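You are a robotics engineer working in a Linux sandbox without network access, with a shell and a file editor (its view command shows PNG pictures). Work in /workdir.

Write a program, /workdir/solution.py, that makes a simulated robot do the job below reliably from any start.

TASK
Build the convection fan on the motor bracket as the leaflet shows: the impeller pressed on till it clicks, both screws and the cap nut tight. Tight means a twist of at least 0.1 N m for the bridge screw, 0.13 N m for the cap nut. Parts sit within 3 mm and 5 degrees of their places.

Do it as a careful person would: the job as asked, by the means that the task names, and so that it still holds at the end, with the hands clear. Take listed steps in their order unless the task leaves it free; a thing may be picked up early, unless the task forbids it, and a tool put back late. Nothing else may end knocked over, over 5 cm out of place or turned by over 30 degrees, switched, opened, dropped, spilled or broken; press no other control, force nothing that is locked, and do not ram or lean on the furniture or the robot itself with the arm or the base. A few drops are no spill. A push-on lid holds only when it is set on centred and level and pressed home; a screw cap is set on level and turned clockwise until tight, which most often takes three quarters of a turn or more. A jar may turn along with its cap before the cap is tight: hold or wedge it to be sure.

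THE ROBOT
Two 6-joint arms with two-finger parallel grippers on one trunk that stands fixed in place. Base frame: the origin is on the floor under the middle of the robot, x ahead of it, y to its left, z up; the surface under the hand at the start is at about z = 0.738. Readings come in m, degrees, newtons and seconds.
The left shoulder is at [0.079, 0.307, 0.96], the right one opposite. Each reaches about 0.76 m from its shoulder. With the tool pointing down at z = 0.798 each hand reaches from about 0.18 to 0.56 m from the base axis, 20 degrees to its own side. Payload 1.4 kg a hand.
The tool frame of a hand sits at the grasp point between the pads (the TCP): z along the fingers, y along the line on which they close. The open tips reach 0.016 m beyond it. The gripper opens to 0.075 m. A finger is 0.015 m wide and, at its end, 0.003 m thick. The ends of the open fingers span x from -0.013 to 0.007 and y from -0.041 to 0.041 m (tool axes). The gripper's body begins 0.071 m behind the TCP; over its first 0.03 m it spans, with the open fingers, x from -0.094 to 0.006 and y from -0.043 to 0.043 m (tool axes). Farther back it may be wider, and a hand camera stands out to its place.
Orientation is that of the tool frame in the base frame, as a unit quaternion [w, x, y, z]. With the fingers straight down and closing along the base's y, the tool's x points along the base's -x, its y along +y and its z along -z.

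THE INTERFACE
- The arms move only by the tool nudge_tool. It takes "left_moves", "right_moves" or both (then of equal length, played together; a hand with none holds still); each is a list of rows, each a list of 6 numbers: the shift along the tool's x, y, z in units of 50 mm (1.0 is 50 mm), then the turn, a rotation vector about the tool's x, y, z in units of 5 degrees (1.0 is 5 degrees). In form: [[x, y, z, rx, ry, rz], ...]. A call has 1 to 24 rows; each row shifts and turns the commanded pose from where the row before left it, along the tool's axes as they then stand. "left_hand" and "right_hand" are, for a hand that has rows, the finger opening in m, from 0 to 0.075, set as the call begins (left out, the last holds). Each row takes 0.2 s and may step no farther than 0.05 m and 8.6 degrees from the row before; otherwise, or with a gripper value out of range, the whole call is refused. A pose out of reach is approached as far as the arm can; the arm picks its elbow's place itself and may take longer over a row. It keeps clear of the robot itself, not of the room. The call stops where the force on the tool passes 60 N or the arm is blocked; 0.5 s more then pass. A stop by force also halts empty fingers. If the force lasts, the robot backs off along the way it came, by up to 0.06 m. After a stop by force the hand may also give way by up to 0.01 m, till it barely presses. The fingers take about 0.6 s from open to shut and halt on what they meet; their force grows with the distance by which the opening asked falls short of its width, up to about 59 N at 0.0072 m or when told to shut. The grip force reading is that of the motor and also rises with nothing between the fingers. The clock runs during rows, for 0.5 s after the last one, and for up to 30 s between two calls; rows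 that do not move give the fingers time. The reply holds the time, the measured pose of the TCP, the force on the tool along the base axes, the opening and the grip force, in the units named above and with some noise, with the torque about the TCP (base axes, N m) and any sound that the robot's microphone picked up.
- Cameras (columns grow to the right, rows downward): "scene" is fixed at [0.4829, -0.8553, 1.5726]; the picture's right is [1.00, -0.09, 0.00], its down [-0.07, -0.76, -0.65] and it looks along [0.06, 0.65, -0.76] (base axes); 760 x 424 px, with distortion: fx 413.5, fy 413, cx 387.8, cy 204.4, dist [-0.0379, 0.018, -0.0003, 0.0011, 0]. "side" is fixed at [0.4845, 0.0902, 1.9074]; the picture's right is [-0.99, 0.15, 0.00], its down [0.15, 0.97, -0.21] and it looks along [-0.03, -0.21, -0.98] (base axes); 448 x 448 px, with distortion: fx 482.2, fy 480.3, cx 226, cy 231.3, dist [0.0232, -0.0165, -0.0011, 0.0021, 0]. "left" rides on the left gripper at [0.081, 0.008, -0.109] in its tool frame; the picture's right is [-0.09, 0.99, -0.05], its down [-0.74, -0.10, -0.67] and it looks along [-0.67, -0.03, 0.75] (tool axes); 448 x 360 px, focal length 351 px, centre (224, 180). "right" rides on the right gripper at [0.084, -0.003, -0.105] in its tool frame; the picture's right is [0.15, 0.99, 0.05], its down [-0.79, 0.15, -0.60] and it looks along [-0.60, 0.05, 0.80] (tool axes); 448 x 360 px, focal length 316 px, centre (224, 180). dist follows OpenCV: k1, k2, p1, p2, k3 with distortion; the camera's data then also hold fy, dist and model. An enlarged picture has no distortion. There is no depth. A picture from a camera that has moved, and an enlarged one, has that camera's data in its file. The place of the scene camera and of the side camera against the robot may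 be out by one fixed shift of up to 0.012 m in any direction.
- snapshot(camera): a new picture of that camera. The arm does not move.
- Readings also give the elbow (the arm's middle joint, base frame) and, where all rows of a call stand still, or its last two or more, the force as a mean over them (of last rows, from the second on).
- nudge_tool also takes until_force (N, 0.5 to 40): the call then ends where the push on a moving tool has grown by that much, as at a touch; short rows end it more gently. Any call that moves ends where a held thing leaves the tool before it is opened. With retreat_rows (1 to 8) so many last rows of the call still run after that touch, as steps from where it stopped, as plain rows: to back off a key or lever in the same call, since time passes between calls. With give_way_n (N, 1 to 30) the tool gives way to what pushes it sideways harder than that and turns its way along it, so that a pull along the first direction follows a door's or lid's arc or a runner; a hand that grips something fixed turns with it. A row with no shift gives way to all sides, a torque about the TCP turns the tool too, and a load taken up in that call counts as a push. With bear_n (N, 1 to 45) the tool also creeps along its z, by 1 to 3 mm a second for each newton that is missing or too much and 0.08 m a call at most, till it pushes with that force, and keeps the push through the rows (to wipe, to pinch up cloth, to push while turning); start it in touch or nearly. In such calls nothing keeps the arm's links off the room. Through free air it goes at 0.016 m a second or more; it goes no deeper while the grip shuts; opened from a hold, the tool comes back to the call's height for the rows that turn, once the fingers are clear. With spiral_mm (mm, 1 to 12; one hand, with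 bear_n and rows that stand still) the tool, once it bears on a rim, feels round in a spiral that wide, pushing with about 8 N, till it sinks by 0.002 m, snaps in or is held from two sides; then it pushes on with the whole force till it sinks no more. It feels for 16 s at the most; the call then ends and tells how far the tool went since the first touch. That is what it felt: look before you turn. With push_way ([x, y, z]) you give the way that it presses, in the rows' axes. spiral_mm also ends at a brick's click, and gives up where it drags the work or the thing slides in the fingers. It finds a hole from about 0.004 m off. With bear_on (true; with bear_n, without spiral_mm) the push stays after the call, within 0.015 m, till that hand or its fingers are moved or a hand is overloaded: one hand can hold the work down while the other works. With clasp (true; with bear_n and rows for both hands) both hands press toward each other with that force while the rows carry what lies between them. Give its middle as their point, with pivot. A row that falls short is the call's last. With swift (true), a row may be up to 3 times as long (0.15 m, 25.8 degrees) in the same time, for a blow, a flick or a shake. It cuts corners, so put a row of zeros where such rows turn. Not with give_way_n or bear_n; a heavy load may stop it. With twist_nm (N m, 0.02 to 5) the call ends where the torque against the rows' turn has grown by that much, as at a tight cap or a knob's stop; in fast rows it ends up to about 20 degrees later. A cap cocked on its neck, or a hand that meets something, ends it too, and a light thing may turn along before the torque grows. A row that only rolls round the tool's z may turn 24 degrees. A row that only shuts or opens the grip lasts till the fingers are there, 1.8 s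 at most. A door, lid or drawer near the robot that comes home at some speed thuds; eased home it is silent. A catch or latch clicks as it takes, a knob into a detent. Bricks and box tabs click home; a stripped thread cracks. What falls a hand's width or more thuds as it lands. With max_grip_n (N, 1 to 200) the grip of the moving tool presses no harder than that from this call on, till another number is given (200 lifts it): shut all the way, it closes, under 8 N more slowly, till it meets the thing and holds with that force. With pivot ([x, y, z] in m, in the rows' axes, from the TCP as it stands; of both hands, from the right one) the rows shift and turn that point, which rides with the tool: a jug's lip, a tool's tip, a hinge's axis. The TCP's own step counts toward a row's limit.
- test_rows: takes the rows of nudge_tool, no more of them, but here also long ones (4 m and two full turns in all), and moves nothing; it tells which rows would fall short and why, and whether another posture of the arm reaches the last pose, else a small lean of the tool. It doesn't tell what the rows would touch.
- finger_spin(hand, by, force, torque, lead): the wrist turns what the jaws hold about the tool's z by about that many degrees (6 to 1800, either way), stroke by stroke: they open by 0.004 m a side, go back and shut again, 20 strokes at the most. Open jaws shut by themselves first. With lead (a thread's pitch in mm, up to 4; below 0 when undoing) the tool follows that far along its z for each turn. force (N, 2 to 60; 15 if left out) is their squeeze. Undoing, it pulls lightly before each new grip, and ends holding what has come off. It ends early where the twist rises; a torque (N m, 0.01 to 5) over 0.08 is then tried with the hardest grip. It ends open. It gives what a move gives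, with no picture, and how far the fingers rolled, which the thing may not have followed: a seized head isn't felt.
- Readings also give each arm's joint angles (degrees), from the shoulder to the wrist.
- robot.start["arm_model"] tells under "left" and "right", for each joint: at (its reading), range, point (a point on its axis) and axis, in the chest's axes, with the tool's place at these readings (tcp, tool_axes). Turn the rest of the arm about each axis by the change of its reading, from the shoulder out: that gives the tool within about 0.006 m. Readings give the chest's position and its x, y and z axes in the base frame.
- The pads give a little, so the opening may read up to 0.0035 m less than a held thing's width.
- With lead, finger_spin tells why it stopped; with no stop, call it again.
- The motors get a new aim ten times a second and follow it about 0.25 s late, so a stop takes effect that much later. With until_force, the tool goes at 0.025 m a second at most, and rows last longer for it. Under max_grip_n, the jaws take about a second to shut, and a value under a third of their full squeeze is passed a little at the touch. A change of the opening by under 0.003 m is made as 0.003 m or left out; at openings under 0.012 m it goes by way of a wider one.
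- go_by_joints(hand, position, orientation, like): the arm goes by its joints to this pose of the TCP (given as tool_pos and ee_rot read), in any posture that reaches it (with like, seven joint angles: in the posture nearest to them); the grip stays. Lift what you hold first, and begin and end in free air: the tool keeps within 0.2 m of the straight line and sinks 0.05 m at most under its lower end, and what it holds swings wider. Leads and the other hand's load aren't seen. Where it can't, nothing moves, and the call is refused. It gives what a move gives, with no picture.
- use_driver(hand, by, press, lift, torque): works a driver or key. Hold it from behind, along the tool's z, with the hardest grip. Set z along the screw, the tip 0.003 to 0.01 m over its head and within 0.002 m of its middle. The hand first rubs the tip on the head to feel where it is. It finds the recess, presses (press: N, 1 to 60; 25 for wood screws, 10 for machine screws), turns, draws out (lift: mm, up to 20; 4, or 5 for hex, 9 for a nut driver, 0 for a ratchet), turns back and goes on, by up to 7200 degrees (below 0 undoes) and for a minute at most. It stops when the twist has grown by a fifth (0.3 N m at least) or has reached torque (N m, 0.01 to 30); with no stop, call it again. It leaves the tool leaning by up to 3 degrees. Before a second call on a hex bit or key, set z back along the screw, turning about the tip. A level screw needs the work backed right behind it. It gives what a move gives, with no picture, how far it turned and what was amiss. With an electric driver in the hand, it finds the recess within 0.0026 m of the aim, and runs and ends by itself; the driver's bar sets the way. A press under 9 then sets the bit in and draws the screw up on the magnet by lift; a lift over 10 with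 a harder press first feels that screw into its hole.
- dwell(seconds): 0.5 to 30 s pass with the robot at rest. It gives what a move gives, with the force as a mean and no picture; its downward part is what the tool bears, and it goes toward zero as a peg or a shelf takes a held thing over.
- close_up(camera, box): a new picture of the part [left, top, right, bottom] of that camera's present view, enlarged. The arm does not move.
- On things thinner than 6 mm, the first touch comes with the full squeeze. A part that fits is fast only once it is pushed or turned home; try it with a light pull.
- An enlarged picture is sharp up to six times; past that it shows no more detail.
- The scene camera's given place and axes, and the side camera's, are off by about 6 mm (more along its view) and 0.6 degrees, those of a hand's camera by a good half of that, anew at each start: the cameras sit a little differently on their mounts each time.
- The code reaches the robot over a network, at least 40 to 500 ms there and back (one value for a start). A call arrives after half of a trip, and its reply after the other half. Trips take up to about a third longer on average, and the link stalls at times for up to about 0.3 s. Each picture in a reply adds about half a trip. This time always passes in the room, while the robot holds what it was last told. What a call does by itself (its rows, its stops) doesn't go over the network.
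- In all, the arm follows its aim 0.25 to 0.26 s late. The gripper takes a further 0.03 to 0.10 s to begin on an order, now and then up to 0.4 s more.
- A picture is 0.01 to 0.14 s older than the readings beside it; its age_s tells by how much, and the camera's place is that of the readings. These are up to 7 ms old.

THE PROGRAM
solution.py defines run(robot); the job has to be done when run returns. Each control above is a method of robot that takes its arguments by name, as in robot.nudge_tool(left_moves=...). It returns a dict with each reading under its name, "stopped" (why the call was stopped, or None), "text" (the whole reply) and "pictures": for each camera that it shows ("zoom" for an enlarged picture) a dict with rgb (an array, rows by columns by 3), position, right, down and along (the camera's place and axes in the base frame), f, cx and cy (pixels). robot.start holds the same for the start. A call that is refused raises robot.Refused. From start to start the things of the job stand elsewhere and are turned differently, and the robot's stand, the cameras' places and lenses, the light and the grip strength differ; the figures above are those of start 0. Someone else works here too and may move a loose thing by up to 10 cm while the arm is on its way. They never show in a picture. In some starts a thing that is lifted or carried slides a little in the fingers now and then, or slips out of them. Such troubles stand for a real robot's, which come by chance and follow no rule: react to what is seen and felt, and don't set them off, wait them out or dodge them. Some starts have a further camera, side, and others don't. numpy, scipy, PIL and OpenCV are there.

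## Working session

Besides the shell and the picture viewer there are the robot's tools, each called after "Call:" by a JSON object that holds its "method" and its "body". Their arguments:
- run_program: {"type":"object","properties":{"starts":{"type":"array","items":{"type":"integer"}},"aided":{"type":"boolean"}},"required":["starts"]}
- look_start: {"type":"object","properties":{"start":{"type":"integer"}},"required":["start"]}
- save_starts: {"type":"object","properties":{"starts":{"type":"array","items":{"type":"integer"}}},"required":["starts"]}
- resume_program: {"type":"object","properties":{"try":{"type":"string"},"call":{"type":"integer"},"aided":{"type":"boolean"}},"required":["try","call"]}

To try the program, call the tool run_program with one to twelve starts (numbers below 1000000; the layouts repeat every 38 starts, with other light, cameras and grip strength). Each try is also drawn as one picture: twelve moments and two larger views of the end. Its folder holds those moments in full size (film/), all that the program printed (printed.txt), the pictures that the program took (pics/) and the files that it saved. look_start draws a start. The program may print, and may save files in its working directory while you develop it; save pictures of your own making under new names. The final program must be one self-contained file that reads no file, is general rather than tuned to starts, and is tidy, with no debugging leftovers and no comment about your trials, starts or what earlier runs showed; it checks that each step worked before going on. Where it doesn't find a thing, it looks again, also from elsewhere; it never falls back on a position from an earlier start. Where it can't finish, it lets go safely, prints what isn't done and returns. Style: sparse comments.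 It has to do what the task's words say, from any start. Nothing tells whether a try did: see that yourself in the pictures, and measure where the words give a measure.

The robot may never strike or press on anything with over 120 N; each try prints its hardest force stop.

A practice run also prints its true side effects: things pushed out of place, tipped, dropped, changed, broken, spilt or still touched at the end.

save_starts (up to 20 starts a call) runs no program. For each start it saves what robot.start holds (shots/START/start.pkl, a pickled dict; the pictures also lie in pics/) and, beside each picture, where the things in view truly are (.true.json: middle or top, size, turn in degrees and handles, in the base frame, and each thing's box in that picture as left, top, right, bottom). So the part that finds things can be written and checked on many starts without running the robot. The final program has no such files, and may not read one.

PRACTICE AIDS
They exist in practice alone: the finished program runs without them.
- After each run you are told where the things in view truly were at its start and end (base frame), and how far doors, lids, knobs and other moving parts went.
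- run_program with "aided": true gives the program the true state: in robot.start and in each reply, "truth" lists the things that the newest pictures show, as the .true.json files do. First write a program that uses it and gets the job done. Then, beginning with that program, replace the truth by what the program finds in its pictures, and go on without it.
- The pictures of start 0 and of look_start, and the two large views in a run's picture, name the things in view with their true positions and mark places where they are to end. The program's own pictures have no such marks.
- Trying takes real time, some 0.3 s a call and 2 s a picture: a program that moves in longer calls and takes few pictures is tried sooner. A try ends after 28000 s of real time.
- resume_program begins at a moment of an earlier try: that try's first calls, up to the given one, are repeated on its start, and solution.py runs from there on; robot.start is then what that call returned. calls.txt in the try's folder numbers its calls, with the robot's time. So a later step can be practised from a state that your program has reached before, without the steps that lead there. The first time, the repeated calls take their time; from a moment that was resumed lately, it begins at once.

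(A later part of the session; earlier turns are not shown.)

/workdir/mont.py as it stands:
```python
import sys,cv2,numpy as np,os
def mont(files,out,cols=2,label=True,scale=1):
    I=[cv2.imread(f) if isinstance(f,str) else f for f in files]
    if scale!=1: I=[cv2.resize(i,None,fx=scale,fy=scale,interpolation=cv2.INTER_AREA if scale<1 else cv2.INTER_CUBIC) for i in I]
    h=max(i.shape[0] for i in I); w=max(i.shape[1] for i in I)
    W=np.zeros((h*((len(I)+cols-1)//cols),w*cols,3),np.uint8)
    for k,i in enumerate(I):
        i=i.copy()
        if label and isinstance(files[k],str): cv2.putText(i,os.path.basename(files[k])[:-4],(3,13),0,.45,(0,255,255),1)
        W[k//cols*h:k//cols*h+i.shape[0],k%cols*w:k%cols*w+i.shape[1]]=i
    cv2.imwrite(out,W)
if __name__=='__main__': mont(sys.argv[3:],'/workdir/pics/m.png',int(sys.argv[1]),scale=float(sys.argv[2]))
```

```bash
cd /workdir; D=$(ls -d runs/* | tail -1); grep -v ' err ' $D/log.txt; grep ' err ' $D/log.txt | tail -8;  python3 mont.py 5 .85 $D/p_*.png
```

```text
#1    fit scene bracket score 0.87 n 388 share 1.00 strain 2.0 d [11.32  4.33  6.9 ] [0.17 0.17 0.08]
#2    fit side bracket score 0.83 n 397 share 1.00 strain 1.4 d [4.05 2.92 5.35] [ 0.03  0.22 -0.32]
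#5    fit left bracket score 0.80 n 283 share 0.98 strain 4.2 d [ 2.09 -3.87  7.84] [ 1.56 -2.18 -4.31]
#7    fit left bracket score 0.77 n 318 share 0.99 strain 3.1 d [ 3.   -1.89  1.66] [-0.15 -0.15  0.2 ]
#9    fit left bracket score 0.77 n 251 share 0.94 strain 2.0 d [ 1.44 -2.6   0.62] [0.16 0.09 0.05]
#11    fit left bracket score 0.82 n 231 share 0.96 strain 10.4 d [0.5  2.53 1.69] [ 0.17  0.22 -0.19]
#13    fit left bracket score 0.88 n 278 share 0.90 strain 3.7 d [-2.05 -0.46 -0.23] [-0.05  0.17 -0.08]
#22 skip
#72    fit right bracket score 0.86 n 296 share 1.00 strain 5.6 d [ 0.27 27.67 21.41] [ 4.96 -1.49 -2.11]
#74    fit right bracket score 0.78 n 323 share 0.99 strain 21.4 d [0.97 2.55 7.72] [ 0.68 -0.65  0.17]
#76    fit right bracket score 0.79 n 267 share 0.97 strain 5.9 d [-0.32 -1.92 -1.61] [-0.09 -0.53 -0.06]
#78    fit right bracket score 0.84 n 228 share 0.95 strain 4.7 d [ 0.67 -0.85  1.24] [-0.2   0.17  0.02]
#80    fit right bracket score 0.88 n 270 share 0.85 strain 1.5 d [-0.13 -0.36 -0.3 ] [ 0.13  0.05 -0.1 ]
#138 real 133.43841195106506 cpu 2.293486361
#110 err [-0.21 -0.47  0.9 ] [0.3  1.25 0.9  0.98 0.83 0.88 0.36 1.38 1.47 0.87 0.96 0.74]
#111 err [0.48 1.49 0.62] [0.31 1.21 0.89 0.88 0.8  0.87 0.4  1.38 1.39 0.85 0.96 0.74]
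#113 err [-2.45  0.91 -0.96] [0.31 1.21 0.81 0.89 0.8  0.88 0.37 1.34 1.38 0.85 0.93 0.82]
#115 err [ 1.17 -0.18  2.05] [0.29 1.2  0.8  0.83 0.8  0.86 0.36 1.28 1.3  0.84 0.93 0.82]
#117 err [-0.82  1.16 -1.94] [0.22 1.12 0.8  0.82 0.8  0.67 0.35 1.27 1.33 0.74 0.93 0.75]
#118 err [-0.38  1.38  1.53] [0.23 1.15 0.8  0.74 0.75 0.73 0.41 1.28 1.3  0.73 0.92 0.76]
#120 err [-2.06  0.17 -1.55] [0.24 1.16 0.79 0.75 0.76 0.74 0.43 1.32 1.3  0.75 0.96 0.84]
#122 err [0.94 0.38 0.85] [0.28 1.14 0.79 0.85 0.85 0.75 0.44 1.22 1.34 0.77 0.97 0.84]
```

View /workdir/pics/m.png

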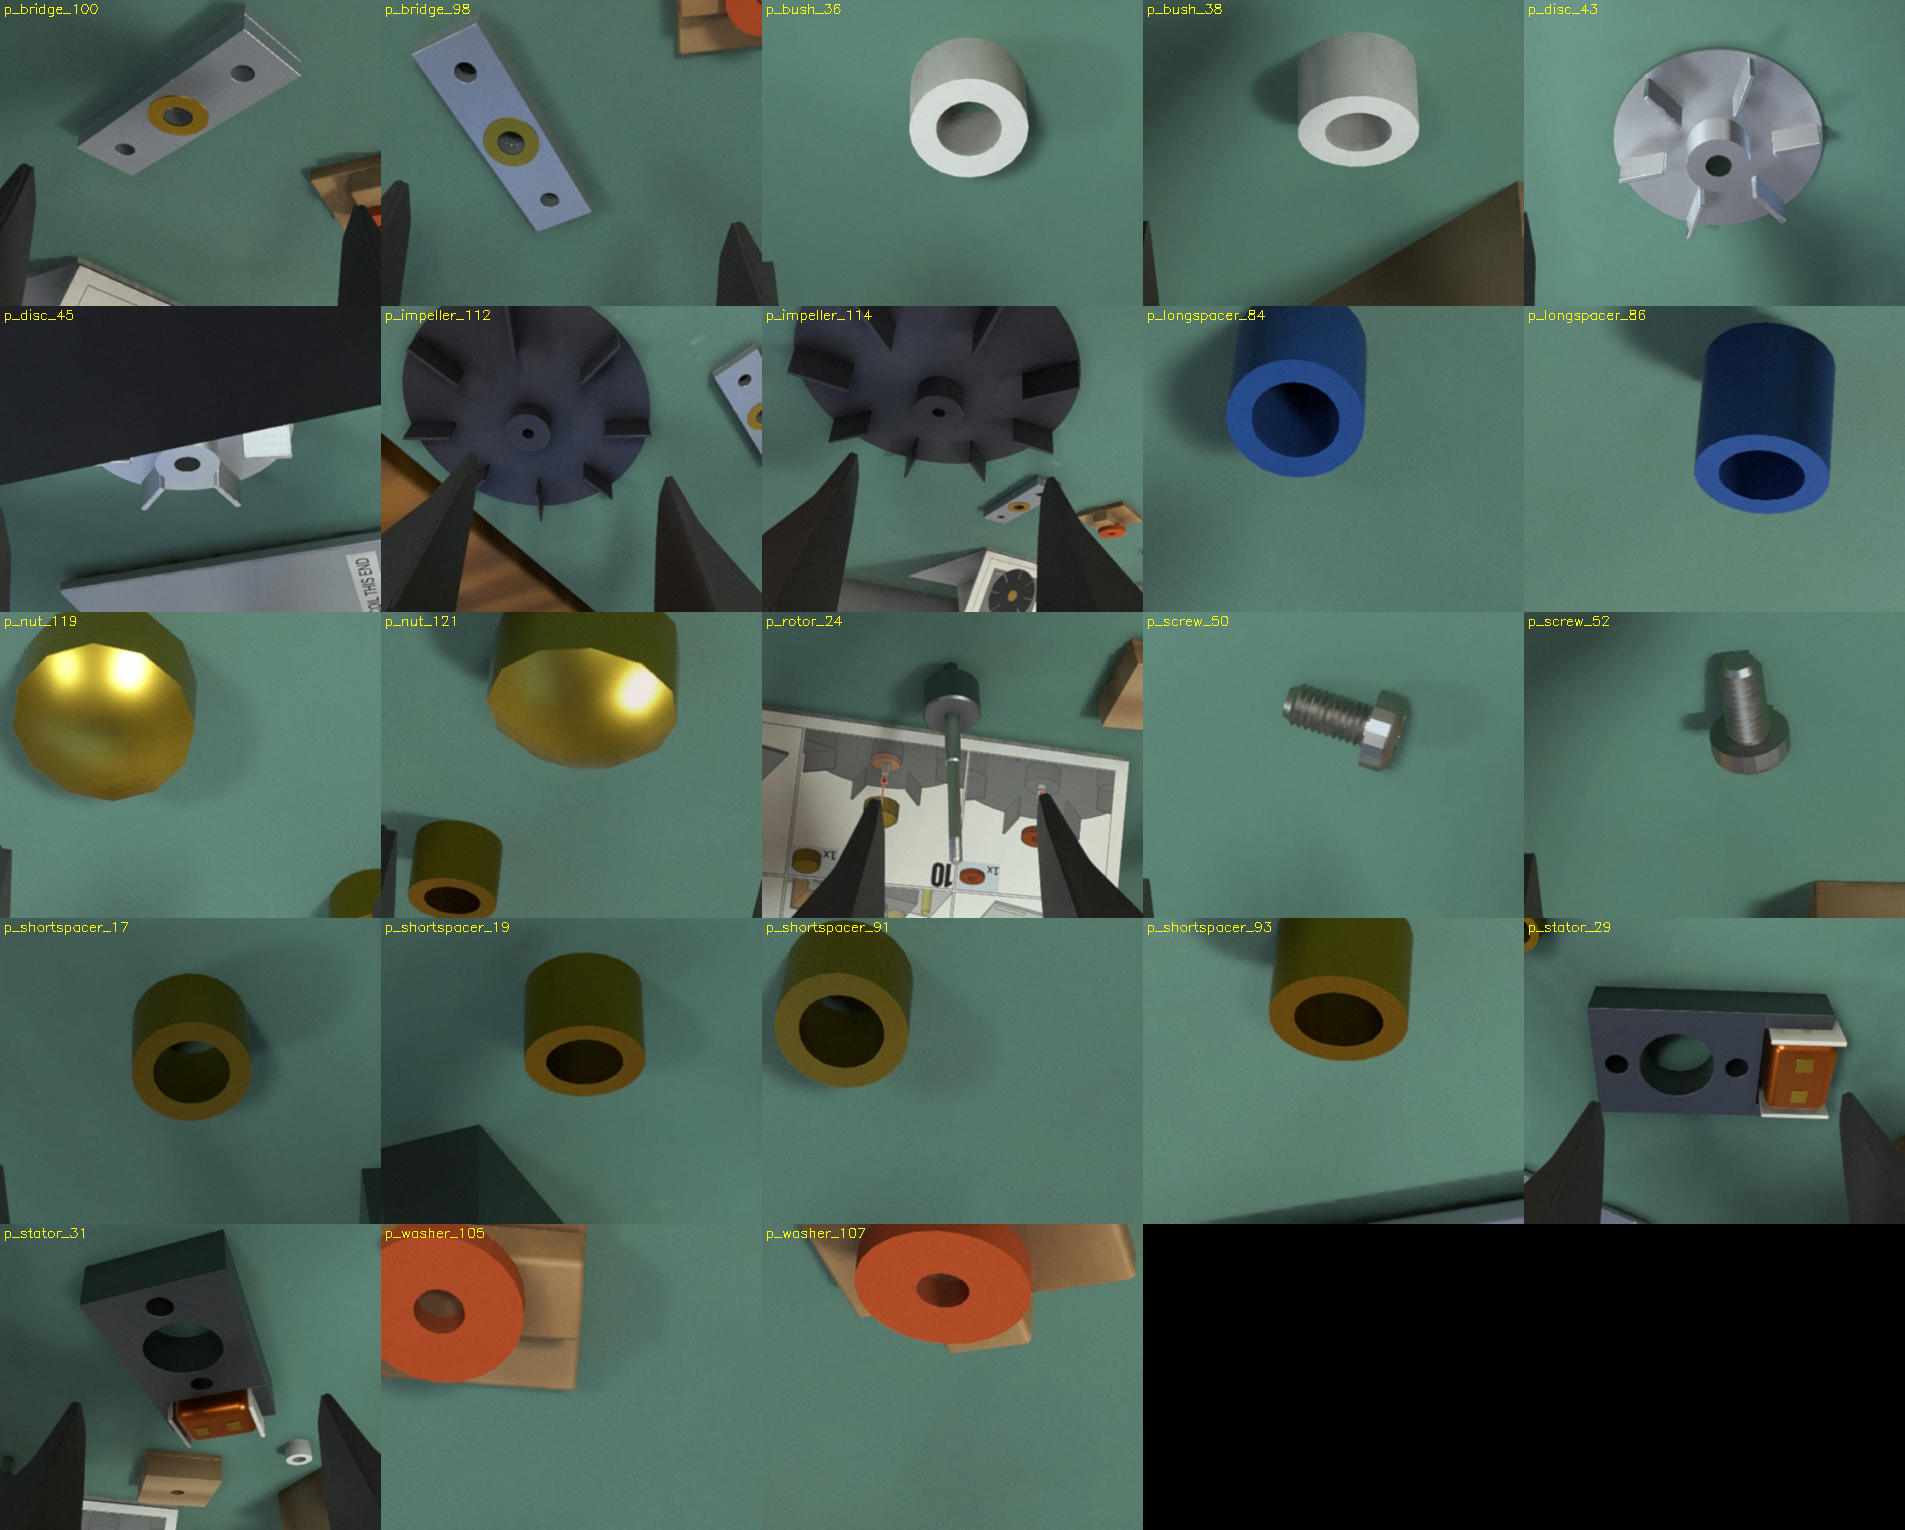

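```bash
cd /workdir && ls -la . src dev runs && wc -l src/*.py dev/*.py && cat build.sh && cat src/a_geom.py src/b_shapes.py
```

```text
.:
total 92
drwxr-xr-x  9 agent agent  4096 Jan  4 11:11 .
drwxr-xr-x 22 root  root   4096 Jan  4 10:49 ..
drwxr-xr-x  2 agent agent  4096 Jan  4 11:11 __pycache__
-rwxr-xr-x  1 agent agent   221 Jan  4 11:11 build.sh
drwxr-xr-x  2 agent agent  4096 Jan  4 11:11 dev
-rw-r--r--  1 agent agent   770 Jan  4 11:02 mont.py
drwxr-xr-x  2 agent agent  4096 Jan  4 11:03 pics
drwxr-xr-x 10 agent agent  4096 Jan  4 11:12 runs
drwxr-xr-x 22 agent agent  4096 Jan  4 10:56 shots
-rw-r--r--  1 agent agent   807 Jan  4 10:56 show.py
-rw-r--r--  1 agent agent 41500 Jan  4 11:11 solution.py
drwxr-xr-x  2 agent agent  4096 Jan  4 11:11 src
drwxr-xr-x  3 agent agent  4096 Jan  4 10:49 start0

dev:
total 132
drwxr-xr-x 2 agent agent  4096 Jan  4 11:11 .
drwxr-xr-x 9 agent agent  4096 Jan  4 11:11 ..
-rw-r--r-- 1 agent agent  1900 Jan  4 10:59 base0.py
-rw-r--r-- 1 agent agent  4528 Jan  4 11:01 base1.py
-rw-r--r-- 1 agent agent 35352 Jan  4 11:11 core.py
-rw-r--r-- 1 agent agent  4250 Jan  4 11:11 debug.py
-rw-r--r-- 1 agent agent  1524 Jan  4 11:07 dims.py
-rw-r--r-- 1 agent agent   873 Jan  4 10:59 e1.py
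-rw-r--r-- 1 agent agent  1290 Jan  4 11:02 e2.py
-rw-r--r-- 1 agent agent  2061 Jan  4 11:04 e3.py
-rw-r--r-- 1 agent agent  1898 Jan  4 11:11 e4.py
-rw-r--r-- 1 agent agent 39602 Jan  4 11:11 lib.py
-rw-r--r-- 1 agent agent  5714 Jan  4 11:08 vis0.py

runs:
total 40
drwxr-xr-x 10 agent agent 4096 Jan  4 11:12 .
drwxr-xr-x  9 agent agent 4096 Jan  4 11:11 ..
drwxr-xr-x  4 agent agent 4096 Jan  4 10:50 001_start0
drwxr-xr-x  4 agent agent 4096 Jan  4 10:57 003_start2
drwxr-xr-x  4 agent agent 4096 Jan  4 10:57 004_start2
drwxr-xr-x  4 agent agent 4096 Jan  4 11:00 005_start0
drwxr-xr-x  4 agent agent 4096 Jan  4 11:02 006_start5
drwxr-xr-x  4 agent agent 4096 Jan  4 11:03 007_start5
drwxr-xr-x  4 agent agent 4096 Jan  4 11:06 008_start1
drwxr-xr-x  4 agent agent 4096 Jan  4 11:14 009_start14

src:
total 56
drwxr-xr-x 2 agent agent 4096 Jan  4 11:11 .
drwxr-xr-x 9 agent agent 4096 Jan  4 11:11 ..
-rw-r--r-- 1 agent agent 3913 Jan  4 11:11 a_geom.py
-rw-r--r-- 1 agent agent 4602 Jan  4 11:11 b_shapes.py
-rw-r--r-- 1 agent agent 2398 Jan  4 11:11 c_parts.py
-rw-r--r-- 1 agent agent 8419 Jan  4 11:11 d_vision.py
-rw-r--r-- 1 agent agent 3510 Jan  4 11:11 e_belief.py
-rw-r--r-- 1 agent agent 7837 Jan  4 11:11 f_arm.py
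-rw-r--r-- 1 agent agent 4673 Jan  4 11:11 g_world.py
   133 src/a_geom.py
   108 src/b_shapes.py
    42 src/c_parts.py
   154 src/d_vision.py
    92 src/e_belief.py
   155 src/f_arm.py
    94 src/g_world.py
    38 dev/base0.py
    82 dev/base1.py
   778 dev/core.py
    63 dev/debug.py
    24 dev/dims.py
    18 dev/e1.py
    27 dev/e2.py
    33 dev/e3.py
    31 dev/e4.py
   841 dev/lib.py
    98 dev/vis0.py
  2811 total
#!/bin/bash
cd /workdir; cat src/*.py > dev/core.py; cat dev/core.py dev/debug.py > dev/lib.py
if [ -n "$1" ]; then cat dev/lib.py "$@" > solution.py; else cp dev/core.py solution.py; fi
python3 -m py_compile solution.py
"""Builds the convection fan. Lengths are in metres, except the part drawings, which are in millimetres."""
import itertools

import cv2
import numpy as np
from numpy.linalg import inv, norm, solve
from scipy.spatial import ConvexHull, cKDTree
from scipy.spatial.transform import Rotation

MM = 1e-3
DEG = np.pi / 180
UP = np.array([0.0, 0.0, 1.0])


class Trouble(Exception):
    """A step did not work out."""


# ---------------------------------------------------------------- geometry

def rot(vector):
    return cv2.Rodrigues(np.array(vector, float))[0]


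def pose(place=(0, 0, 0), axes=None):
    T = np.eye(4)
    T[:3, 3] = place
    if axes is not None:
        T[:3, :3] = axes
    return T


def yawed(angle, place=(0, 0, 0)):
    return pose(place, rot(UP * angle))


def yaw_of(T):
    return np.arctan2(T[1, 0], T[0, 0])


def bearing(vector):
    return np.arctan2(vector[1], vector[0])


def wrap(angle, period=2 * np.pi):
    return (angle + period / 2) % period - period / 2


def apply(T, points):
    return np.asarray(points, float) @ T[:3, :3].T + T[:3, 3]


def twist(x):
    return pose(x[:3], rot(x[3:]))


def untwist(T):
    w = np.array([T[2, 1] - T[1, 2], T[0, 2] - T[2, 0], T[1, 0] - T[0, 1]]) / 2
    if T[0, 0] + T[1, 1] + T[2, 2] < 2.9999:
        w = Rotation.from_matrix(T[:3, :3]).as_rotvec()
    return np.concatenate([T[:3, 3], w])


def angle_between(a, b):
    return np.arctan2(norm(np.cross(a, b)), np.dot(a, b))


def swing(a, b):
    """The least rotation that takes direction a to direction b."""
    axis = np.cross(a, b)
    return rot(axis / max(norm(axis), 1e-12) * angle_between(a, b))


def between(A, B, share):
    turn = untwist(inv(A) @ B)[3:]
    return pose(A[:3, 3] + share * (B[:3, 3] - A[:3, 3]), A[:3, :3] @ rot(turn * share))


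def hand_axes(heading, tilt=0.0, lean=0.0):
    """Fingers down, then tilted toward the heading and leant to its side."""
    return rot(UP * heading) @ rot([lean, 0, 0]) @ rot([0, -tilt, 0]) @ np.diag([-1.0, 1.0, -1.0])


# ---------------------------------------------------------------- kinematics

JOINT_AXES = np.array([[0, 0, 1], [0, 1, 0], [0, 1, 0], [0, 1, 0], [0, 0, -1], [1, 0, 0]], float)
LINKS = np.array([[0.02, 0, 0], [0, 0, 0.264], [0.245, 0, 0.06], [0.074, 0, 0], [0, 0, 0], [0.1663, 0, -0.044]])
FLANGE = np.array([[0, 0, 1], [0, 1, 0], [-1, 0, 0]], float)
LOWEST = np.array([-100, -60, -69, -85, -84, -115]) * DEG
HIGHEST = np.array([100, 110, 80, 85, 84, 115]) * DEG


def chain(q, base):
    """The joints' places and axes, and the tool's pose."""
    p, R, places, axes = base, np.eye(3), [], []
    for axis, link, angle in zip(JOINT_AXES, LINKS, q):
        places.append(p)
        axes.append(R @ axis)
        R = R @ rot(axis * angle)
        p = p + R @ link
    return np.array(places), np.array(axes), pose(p, R @ FLANGE)


def forward(q, base):
    return chain(q, base)[2]


def jacobian(q, base, point=(0, 0, 0)):
    places, axes, T = chain(q, base)
    return np.vstack([np.cross(axes, apply(T, point) - places).T, axes.T])


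def inverse(T, base):
    R = T[:3, :3] @ FLANGE.T
    wrist = T[:3, 3] - R @ LINKS[5] - base
    q1 = bearing(wrist)
    M = rot(-UP * q1) @ R
    pitch, q5 = np.arctan2(-M[2, 0], M[0, 0]), -np.arcsin(np.clip(M[1, 0], -1, 1))
    q6 = np.arctan2(-M[1, 2], M[1, 1])
    r = np.hypot(wrist[0], wrist[1]) - LINKS[0, 0] - LINKS[3, 0] * np.cos(pitch)
    z = wrist[2] + LINKS[3, 0] * np.sin(pitch)
    a, b = LINKS[1, 2], np.hypot(LINKS[2, 0], LINKS[2, 2])
    bend = np.arccos(min(1.0, max(-1.0, (r * r + z * z - a * a - b * b) / (2 * a * b))))
    q2 = np.arctan2(r, z) - np.arctan2(b * np.sin(bend), a + b * np.cos(bend))
    q3 = bend - np.arctan2(LINKS[2, 0], LINKS[2, 2])
    return np.array([q1, q2, q3, pitch - q2 - q3, q5, q6])


def slack(q):
    """How far the nearest joint is from its end."""
    return min((q - LOWEST).min(), (HIGHEST - q).min())


# ---------------------------------------------------------------- shapes

def spread(length, gap, least, most):
    n = int(np.clip(length / gap, least, most))
    return (np.arange(n) + 0.5) / max(n, 1)


class Lines:
    """Straight edges that hide nothing."""
    solid, tone = False, None

    def __init__(self, pairs):
        self.pairs = np.array(pairs, float) * MM

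    def edges(self, eye, gap):
        points, ways = [], []
        for a, b in self.pairs:
            length = norm(b - a)
            share = spread(length, gap, 0, 24)[:, None]
            points.append(a + share * (b - a))
            ways.append(0 * share + (b - a) / length)
        return np.vstack(points), np.vstack(ways)


class Hull:
    """A convex solid round some corners."""

    def __init__(self, corners):
        self.corners = np.array(corners, float) * MM
        self.planes = np.unique(ConvexHull(self.corners).equations.round(9), axis=0)

    def distance(self, points):
        return (self.planes[:, :3] @ points.T + self.planes[:, 3:]).max(0)

    def hides(self, eye, points, margin):
        rate = (points - eye) @ self.planes[:, :3].T + 1e-15
        t = (margin - self.planes[:, 3] - self.planes[:, :3] @ eye) / rate
        return np.where(rate < 0, t, 0).max(1) < np.where(rate > 0, t, 1).min(1).clip(max=1)


class Box(Hull, Lines):
    solid = True

    def __init__(self, xs, ys, zs, tone=None, turn=0.0):
        corners = np.array(list(itertools.product(xs, ys, zs)), float) @ rot(UP * turn).T
        Hull.__init__(self, corners)
        Lines.__init__(self, [corners[[i, i | bit]] for i in range(8) for bit in (1, 2, 4) if not i & bit])
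        self.tone = tone

    def skin(self, gap):
        sides = self.corners[[4, 2, 1]] - self.corners[0]
        grid = np.array(list(itertools.product(*(np.linspace(0, 1, int(norm(s) / gap) + 2) for s in sides))))
        return self.corners[0] + grid[((grid == 0) | (grid == 1)).any(1)] @ sides


class Round:
    """An upright cylinder; without height, a mere circle."""

    def __init__(self, radius, zs, tone=None, x=0.0, bore=0.0):
        self.radius, self.bore, self.tone = radius * MM, bore * MM, tone
        self.low, self.high = np.broadcast_to(zs, 2) * MM
        self.centre = np.array([x * MM, 0, 0])
        self.solid = self.high > self.low

    def circle(self, radius, z, gap):
        a = spread(2 * np.pi * radius, gap, 8, 56) * 2 * np.pi
        out = np.column_stack([np.cos(a), np.sin(a), 0 * a])
        return self.centre + radius * out + UP * z, out[:, [1, 0, 2]] * [-1, 1, 0]

    def edges(self, eye, gap):
        parts = [self.circle(r, self.high, gap) for r in (self.radius, self.bore) if r]
        offset = eye - self.centre
        if self.solid and norm(offset[:2]) > self.radius:
            parts.append(self.circle(self.radius, self.low, gap))
            seen = (self.high - self.low) * norm(offset[:2]) / norm(offset)
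            z = self.low + spread(seen, gap, 0, 20)[:, None] * (self.high - self.low)
            for side in (1, -1):
                a = bearing(offset) + side * np.arccos(self.radius / norm(offset[:2]))
                parts.append((self.centre + self.radius * np.array([np.cos(a), np.sin(a), 0]) + z * UP, 0 * z + UP))
        return np.vstack([p[0] for p in parts]), np.vstack([p[1] for p in parts])

    def hides(self, eye, points, margin):
        ray, e = points - eye, (eye - self.centre)[:2]
        a, b = (ray[:, :2] ** 2).sum(1) + 1e-15, ray[:, :2] @ e
        half = np.sqrt(np.maximum(b * b - a * (e @ e - (self.radius + margin) ** 2), 0))
        ends = np.sort((np.array([[self.low - margin], [self.high + margin]]) - eye[2]) / (ray[:, 2] + 1e-15), 0)
        enter, leave = np.maximum((-b - half) / a, ends[0]).clip(0), np.minimum((-b + half) / a, ends[1]).clip(max=1)
        half = np.sqrt(np.maximum(b * b - a * (e @ e - self.bore ** 2), 0))
        return (enter < leave) & ((enter < (-b - half) / a) | (leave > (-b + half) / a))

    def skin(self, gap):
        rings = [(self.radius, z) for z in np.linspace(self.low, self.high, int((self.high - self.low) / gap) + 2)]
        rings += [(r, self.high) for r in np.arange(self.radius - gap, self.bore, -gap)]
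        return np.vstack([self.circle(r, z, gap)[0] for r, z in rings])


def path(*corners):
    return Lines(list(zip(corners, corners[1:])))


def patch(xs, ys, z):
    return path(*[(xs[i], ys[j], z) for i, j in ((0, 0), (0, 1), (1, 1), (1, 0), (0, 0))])


def vanes(count, radii, half, zs, tone):
    return [Box(radii, (-half, half), zs, tone, 2 * np.pi * k / count) for k in range(count)]
```

```bash
cd /workdir && cat src/c_parts.py src/d_vision.py
```

```text
# ---------------------------------------------------------------- part drawings

DRAWINGS = {
    'bracket': [Box((-79.7, 79.7), (-54.8, 54.8), (0, 3), 'grey'), patch((25, 75.2), (-48.5, -39.4), 3),
                Round(10.95, (3, 14), 'brass', bore=4.2), Round(3.95, (3, 29.8), 'brass', -55),
                Round(4.35, (3, 54), 'steel', 26, 2.55), Round(4.35, (3, 54), 'steel', -26, 2.55)],
    'rotor': [Round(4, (0, 12), 'steel'), Round(15, (12, 32), 'steel'), Round(4, (32, 60), 'steel'),
              Round(3, (60, 118), 'steel')],
    'long spacer': [Round(8, (0, 16), 'blue', bore=4.8)],
    'stator': [Box((-36, 68), (-22, 22), (0, 20), 'black'), Round(16.5, 20), Round(4.8, 20, x=26),
               Round(4.8, 20, x=-26), Box((38, 66), (-18, 18), (0, 28), 'copper')],
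    'short spacer': [Round(8, (0, 12), 'brass', bore=4.8)],
    'bush': [Round(8, (0, 10.5), 'white', bore=4.3)],
    'bridge': [Box((-37, 37), (-11, 11), (0, 9), 'grey'), Round(8.5, 9, 'brass', bore=4.3),
               Round(2.9, 9, x=26), Round(2.9, 9, x=-26)],
    'screw': [Round(2.5, (0, 12), 'steel'), Round(5.5, (12, 15.5), 'steel')],
    'disc': [Round(27, (0, 2), 'white'), Round(8, (2, 12), 'white', bore=3.3)] + vanes(6, (14, 26), 0.7, (2, 10), 'white'),
    'collar': [Round(8, (0, 12), 'black', bore=3.3)],
    'impeller': [Round(68, (0, 2), 'black'), Round(12, (2, 14), 'black', bore=3.3)] + vanes(8, (42, 67), 0.7, (2, 18), 'black'),
    'washer': [Round(11, (0, 4), 'red', bore=3.3)],
    'nut': [Round(13.3, (0, 13), 'brass')],
}

# A finger by height: z, the x of its back edge, its thickness.
FINGER = ((16, -5.5, 3), (0, -19, 6), (-15, -31, 9.5), (-30, -43, 13.5), (-45, -58, 18), (-60, -92, 22))
FRONT = 6


def finger_lines(width):
    half = width / MM / 2
    return [line for side in (1, -1) for line in (
        path(*[(back, side * half, z) for z, back, _ in FINGER[:4]]),
        path(*[(FRONT, side * (half + thick), z) for z, _, thick in FINGER[:5]]),
        path((FINGER[0][1], side * half, 16), (FRONT, side * half, 16), (FRONT, side * (half + 3), 16)))]


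FINGER_HULLS = [Hull([(x, y, z) for z, back, thick in rows for x in (FRONT, back) for y in (0, thick)])
                for rows in (FINGER[:3], FINGER[2:5], FINGER[4:])]
HAND_HULLS = [Box((-94, 6), (-45, 45), (-88, -60)), Box((-92, -14), (-30, 30), (-200, -88)),
              Box((-118, -60), (-30, 30), (-200, -135))]


# ---------------------------------------------------------------- pictures

class View:
    """A picture, freed of distortion, and the frame of the camera that took it."""

    def __init__(self, picture, frame):
        self.frame, self.f = frame, picture['f']
        self.centre = np.array([picture['cx'], picture['cy']]) - 0.5
        self.rgb = np.asarray(picture['rgb'], np.uint8)
        if 'dist' in picture:
            ideal = np.array([[self.f, 0, self.centre[0]], [0, self.f, self.centre[1]], [0, 0, 1]])
            lens = ideal.copy()
            lens[1, 1] = picture.get('fy', self.f)
            self.rgb = cv2.undistort(self.rgb, lens, np.array(picture['dist'], float), None, ideal)
        self.size = np.array(self.rgb.shape[1::-1])
        self.soft = cv2.GaussianBlur(self.rgb.astype(np.float32) + 25, (0, 0), 0.7)
        self.maps = {}

    def pixels(self, points):
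        return points[..., :2] / np.maximum(points[..., 2:], 1e-3) * self.f + self.centre

    def inside(self, pixels, border=3):
        return ((pixels > border) & (pixels < self.size - 1 - border)).all(-1)

    def project(self, T, points, ways):
        """Pixels and normals of edge points."""
        u = self.pixels(apply(T, points))
        t = self.pixels(apply(T, points + ways * 1e-5)) - u
        return u, t[:, ::-1] * [1, -1] / (norm(t, axis=1)[:, None] + 1e-15)

    def nearest_edges(self, u, normals, reach):
        """For each pixel, the offset along its normal to the likeliest edge, and that edge's clearness."""
        steps = np.arange(-2 * reach - 2, 2 * reach + 3) * 0.5
        line = u[:, None] + steps[None, :, None] * normals[:, None]
        along = normals[:, None, ::-1] * [-1, 1]
        colour = sum(cv2.remap(self.soft, (line + k * along).astype(np.float32), None, cv2.INTER_CUBIC,
                               borderMode=cv2.BORDER_REPLICATE) for k in (-2.4, -1.2, 0, 1.2, 2.4))
        slope = norm(colour[:, 2:] - colour[:, :-2], axis=2) / colour.mean((1, 2))[:, None]
        before, here, after, steps = slope[:, :-2], slope[:, 1:-1], slope[:, 2:], steps[2:-2]
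        clear = ((here > before) & (here >= after)) * here ** 2 / (here ** 2 + 0.05 ** 2)
        rows, best = np.arange(len(u)), (clear * here ** 0.25 * np.exp(-2 * (steps / reach) ** 2)).argmax(1)
        a, b, c = before[rows, best], here[rows, best], after[rows, best]
        return steps[best] + np.clip(0.25 * (a - c) / np.minimum(a - 2 * b + c, -1e-6), -0.25, 0.25), clear[rows, best]

    def edge_maps(self, shrink):
        """Eight maps of how clearly an edge with that normal runs through each pixel."""
        if shrink not in self.maps:
            image = cv2.GaussianBlur(np.log(self.soft), (0, 0), 0.5 * shrink)[::shrink, ::shrink]
            gx, gy = cv2.Sobel(image, -1, 1, 0) / 8, cv2.Sobel(image, -1, 0, 1) / 8
            xx, xy, yy = (gx * gx).sum(2), (gx * gy).sum(2), (gy * gy).sum(2)
            maps = []
            for a in np.arange(8) * np.pi / 8:
                across = xx * np.cos(a) ** 2 + xy * np.sin(2 * a) + yy * np.sin(a) ** 2
                clear = across / (across + 5 * (xx + yy - across) + 0.3 * cv2.dilate(xx + yy, None) + 0.025 ** 2)
                clear = clear.astype(np.float32)
                maps.append(cv2.GaussianBlur(clear, (0, 0), 0.8) - 0.5 * cv2.blur(clear, (15, 15)))
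            self.maps[shrink] = np.array(maps)
        return self.maps[shrink]

    def slide(self, u, normals, reach, shrink):
        """How well an outline matches at each shift up to reach: the shifts and their scores."""
        maps, n = self.edge_maps(shrink), int(np.ceil(reach / shrink))
        kinds = np.round(np.arctan2(normals[:, 1], normals[:, 0]) / np.pi * 8).astype(int) % 8
        total = np.zeros((2 * n + 1, 2 * n + 1), np.float32)
        for kind, (x, y) in zip(kinds, np.round(u / shrink).astype(int).tolist()):
            x0, y0 = max(x - n, 0), max(y - n, 0)
            piece = maps[kind, y0:max(y + n + 1, 0), x0:max(x + n + 1, 0)]
            if piece.size:
                total[y0 - y + n:y0 - y + n + piece.shape[0], x0 - x + n:x0 - x + n + piece.shape[1]] += piece
        return np.stack(np.meshgrid(*[np.arange(-n, n + 1) * shrink] * 2), -1), total / len(u)


def outline(shapes, T, gap):
    """Points and directions of the edges that a camera sees of shapes at pose T in its frame."""
    eye = inv(T)[:3, 3]
    edges = [shape.edges(eye, gap) for shape in shapes]
    points, ways = np.vstack([e[0] for e in edges]), np.vstack([e[1] for e in edges])
    keep = ~covered(shapes, eye, points, -0.03 * MM)
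    return points[keep], ways[keep]


def covered(shapes, eye, points, margin):
    hidden = np.zeros(len(points), bool)
    for shape in shapes:
        if getattr(shape, 'solid', True):
            hidden |= shape.hides(eye, points, margin)
    return hidden


def pixel_rates(view, T, points, normals):
    """How the pixels move along their normals with a twist of the thing."""
    p = apply(T, points)
    pull = np.column_stack([normals, -(normals * p[:, :2]).sum(1) / p[:, 2]]) * (view.f / p[:, 2:]) @ T[:3, :3]
    return np.hstack([pull, np.cross(points, pull)])


class Fit:
    """The pose in a camera's frame at which a drawing best matches the picture's edges, near an expected pose."""

    def __init__(self, view, shapes, T, expected, spread_, hidden, reaches):
        self.T, self.score, self.count = T, 0.0, 0
        stiff = inv(spread_ + np.eye(6) * 1e-12)
        for k, reach in enumerate(reaches):
            scale = view.f / T[2, 3]
            if k % 3 == 0:
                points, ways = outline(shapes, T, 4 / scale)
                keep = view.inside(view.pixels(apply(T, points))) & ~hidden(apply(T, points))
                points, ways, self.share = points[keep], ways[keep], keep.mean()
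                if len(points) < 10:
                    return
            u, normals = view.project(T, points, ways)
            miss, clear = view.nearest_edges(u, normals, reach)
            rates, home, x = pixel_rates(view, T, points, normals), untwist(inv(T) @ expected), np.zeros(6)
            noise = np.hypot(0.3, 0.07 * MM * scale)
            width = max(reach / 4, 1.3 * noise)
            for _ in range(4):
                weight = clear / (1 + ((miss - rates @ x) / width) ** 2) ** 1.5 / noise ** 2 / (1.5 + len(u) / 80)
                self.info, pull = rates.T @ (rates * weight[:, None]), rates.T @ (weight * miss)
                x = solve(self.info + stiff, pull + stiff @ home)
            T = T @ twist(x)
        self.T, self.pull, self.count = T, pull - self.info @ x, len(u)
        self.score = np.mean(clear * (abs(miss - rates @ x) < 0.5 + 1.2 * noise))
        self.strain = (home - x) @ stiff @ (home - x)


def match(view, shapes, expected, spread_, hidden, turns=(0.0,), tries=2):
    """Searches round the expected pose, as far as its spread allows, and gives the best Fit or None."""
    starts = []
    for turn in turns:
        T = expected @ yawed(turn)
        points, ways = outline(shapes, T, 4 * T[2, 3] / view.f)
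        middle = np.tile(points.mean(0), (2, 1))
        rates = pixel_rates(view, T, middle, np.eye(2))
        turned = np.kron(np.eye(2), rot(-UP * turn))
        own = turned @ spread_ @ turned.T
        blur = rates @ own @ rates.T + np.eye(2)
        reach = min(3.5 * np.sqrt(np.linalg.eigvalsh(blur)[1]), 200)
        u, normals = view.project(T, points, ways)
        keep = view.inside(u, -reach / 3) & ~hidden(apply(T, points))
        if keep.sum() < 10:
            continue
        shrink = int(np.clip(np.ptp(u[keep], axis=0).max() / 70, 1, max(1, min(reach / 8, 3))))
        shifts, score = view.slide(u[keep], normals[keep], reach, shrink)
        score -= 0.004 * ((shifts @ inv(blur)) * shifts).sum(-1)
        peaks = score >= cv2.dilate(score, np.ones((5, 5), np.uint8))
        for k in np.argsort(-score[peaks])[:tries]:
            step = own @ rates.T @ solve(blur, shifts[peaks][k])
            starts.append((score[peaks][k], T @ twist(step), T, own, shrink))
    starts.sort(key=lambda start: -start[0])
    fits = [Fit(view, shapes, T, home, own, hidden, (3 + 2 * shrink, 2 + 2 * shrink, 3 + shrink, 4, 3, 3))
            for score, T, home, own, shrink in starts[:tries + len(turns) // 3] if score > 0.7 * starts[0][0]]
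    return max((fit for fit in fits if fit.count), key=lambda fit: fit.score - 0.003 * fit.strain, default=None)
```

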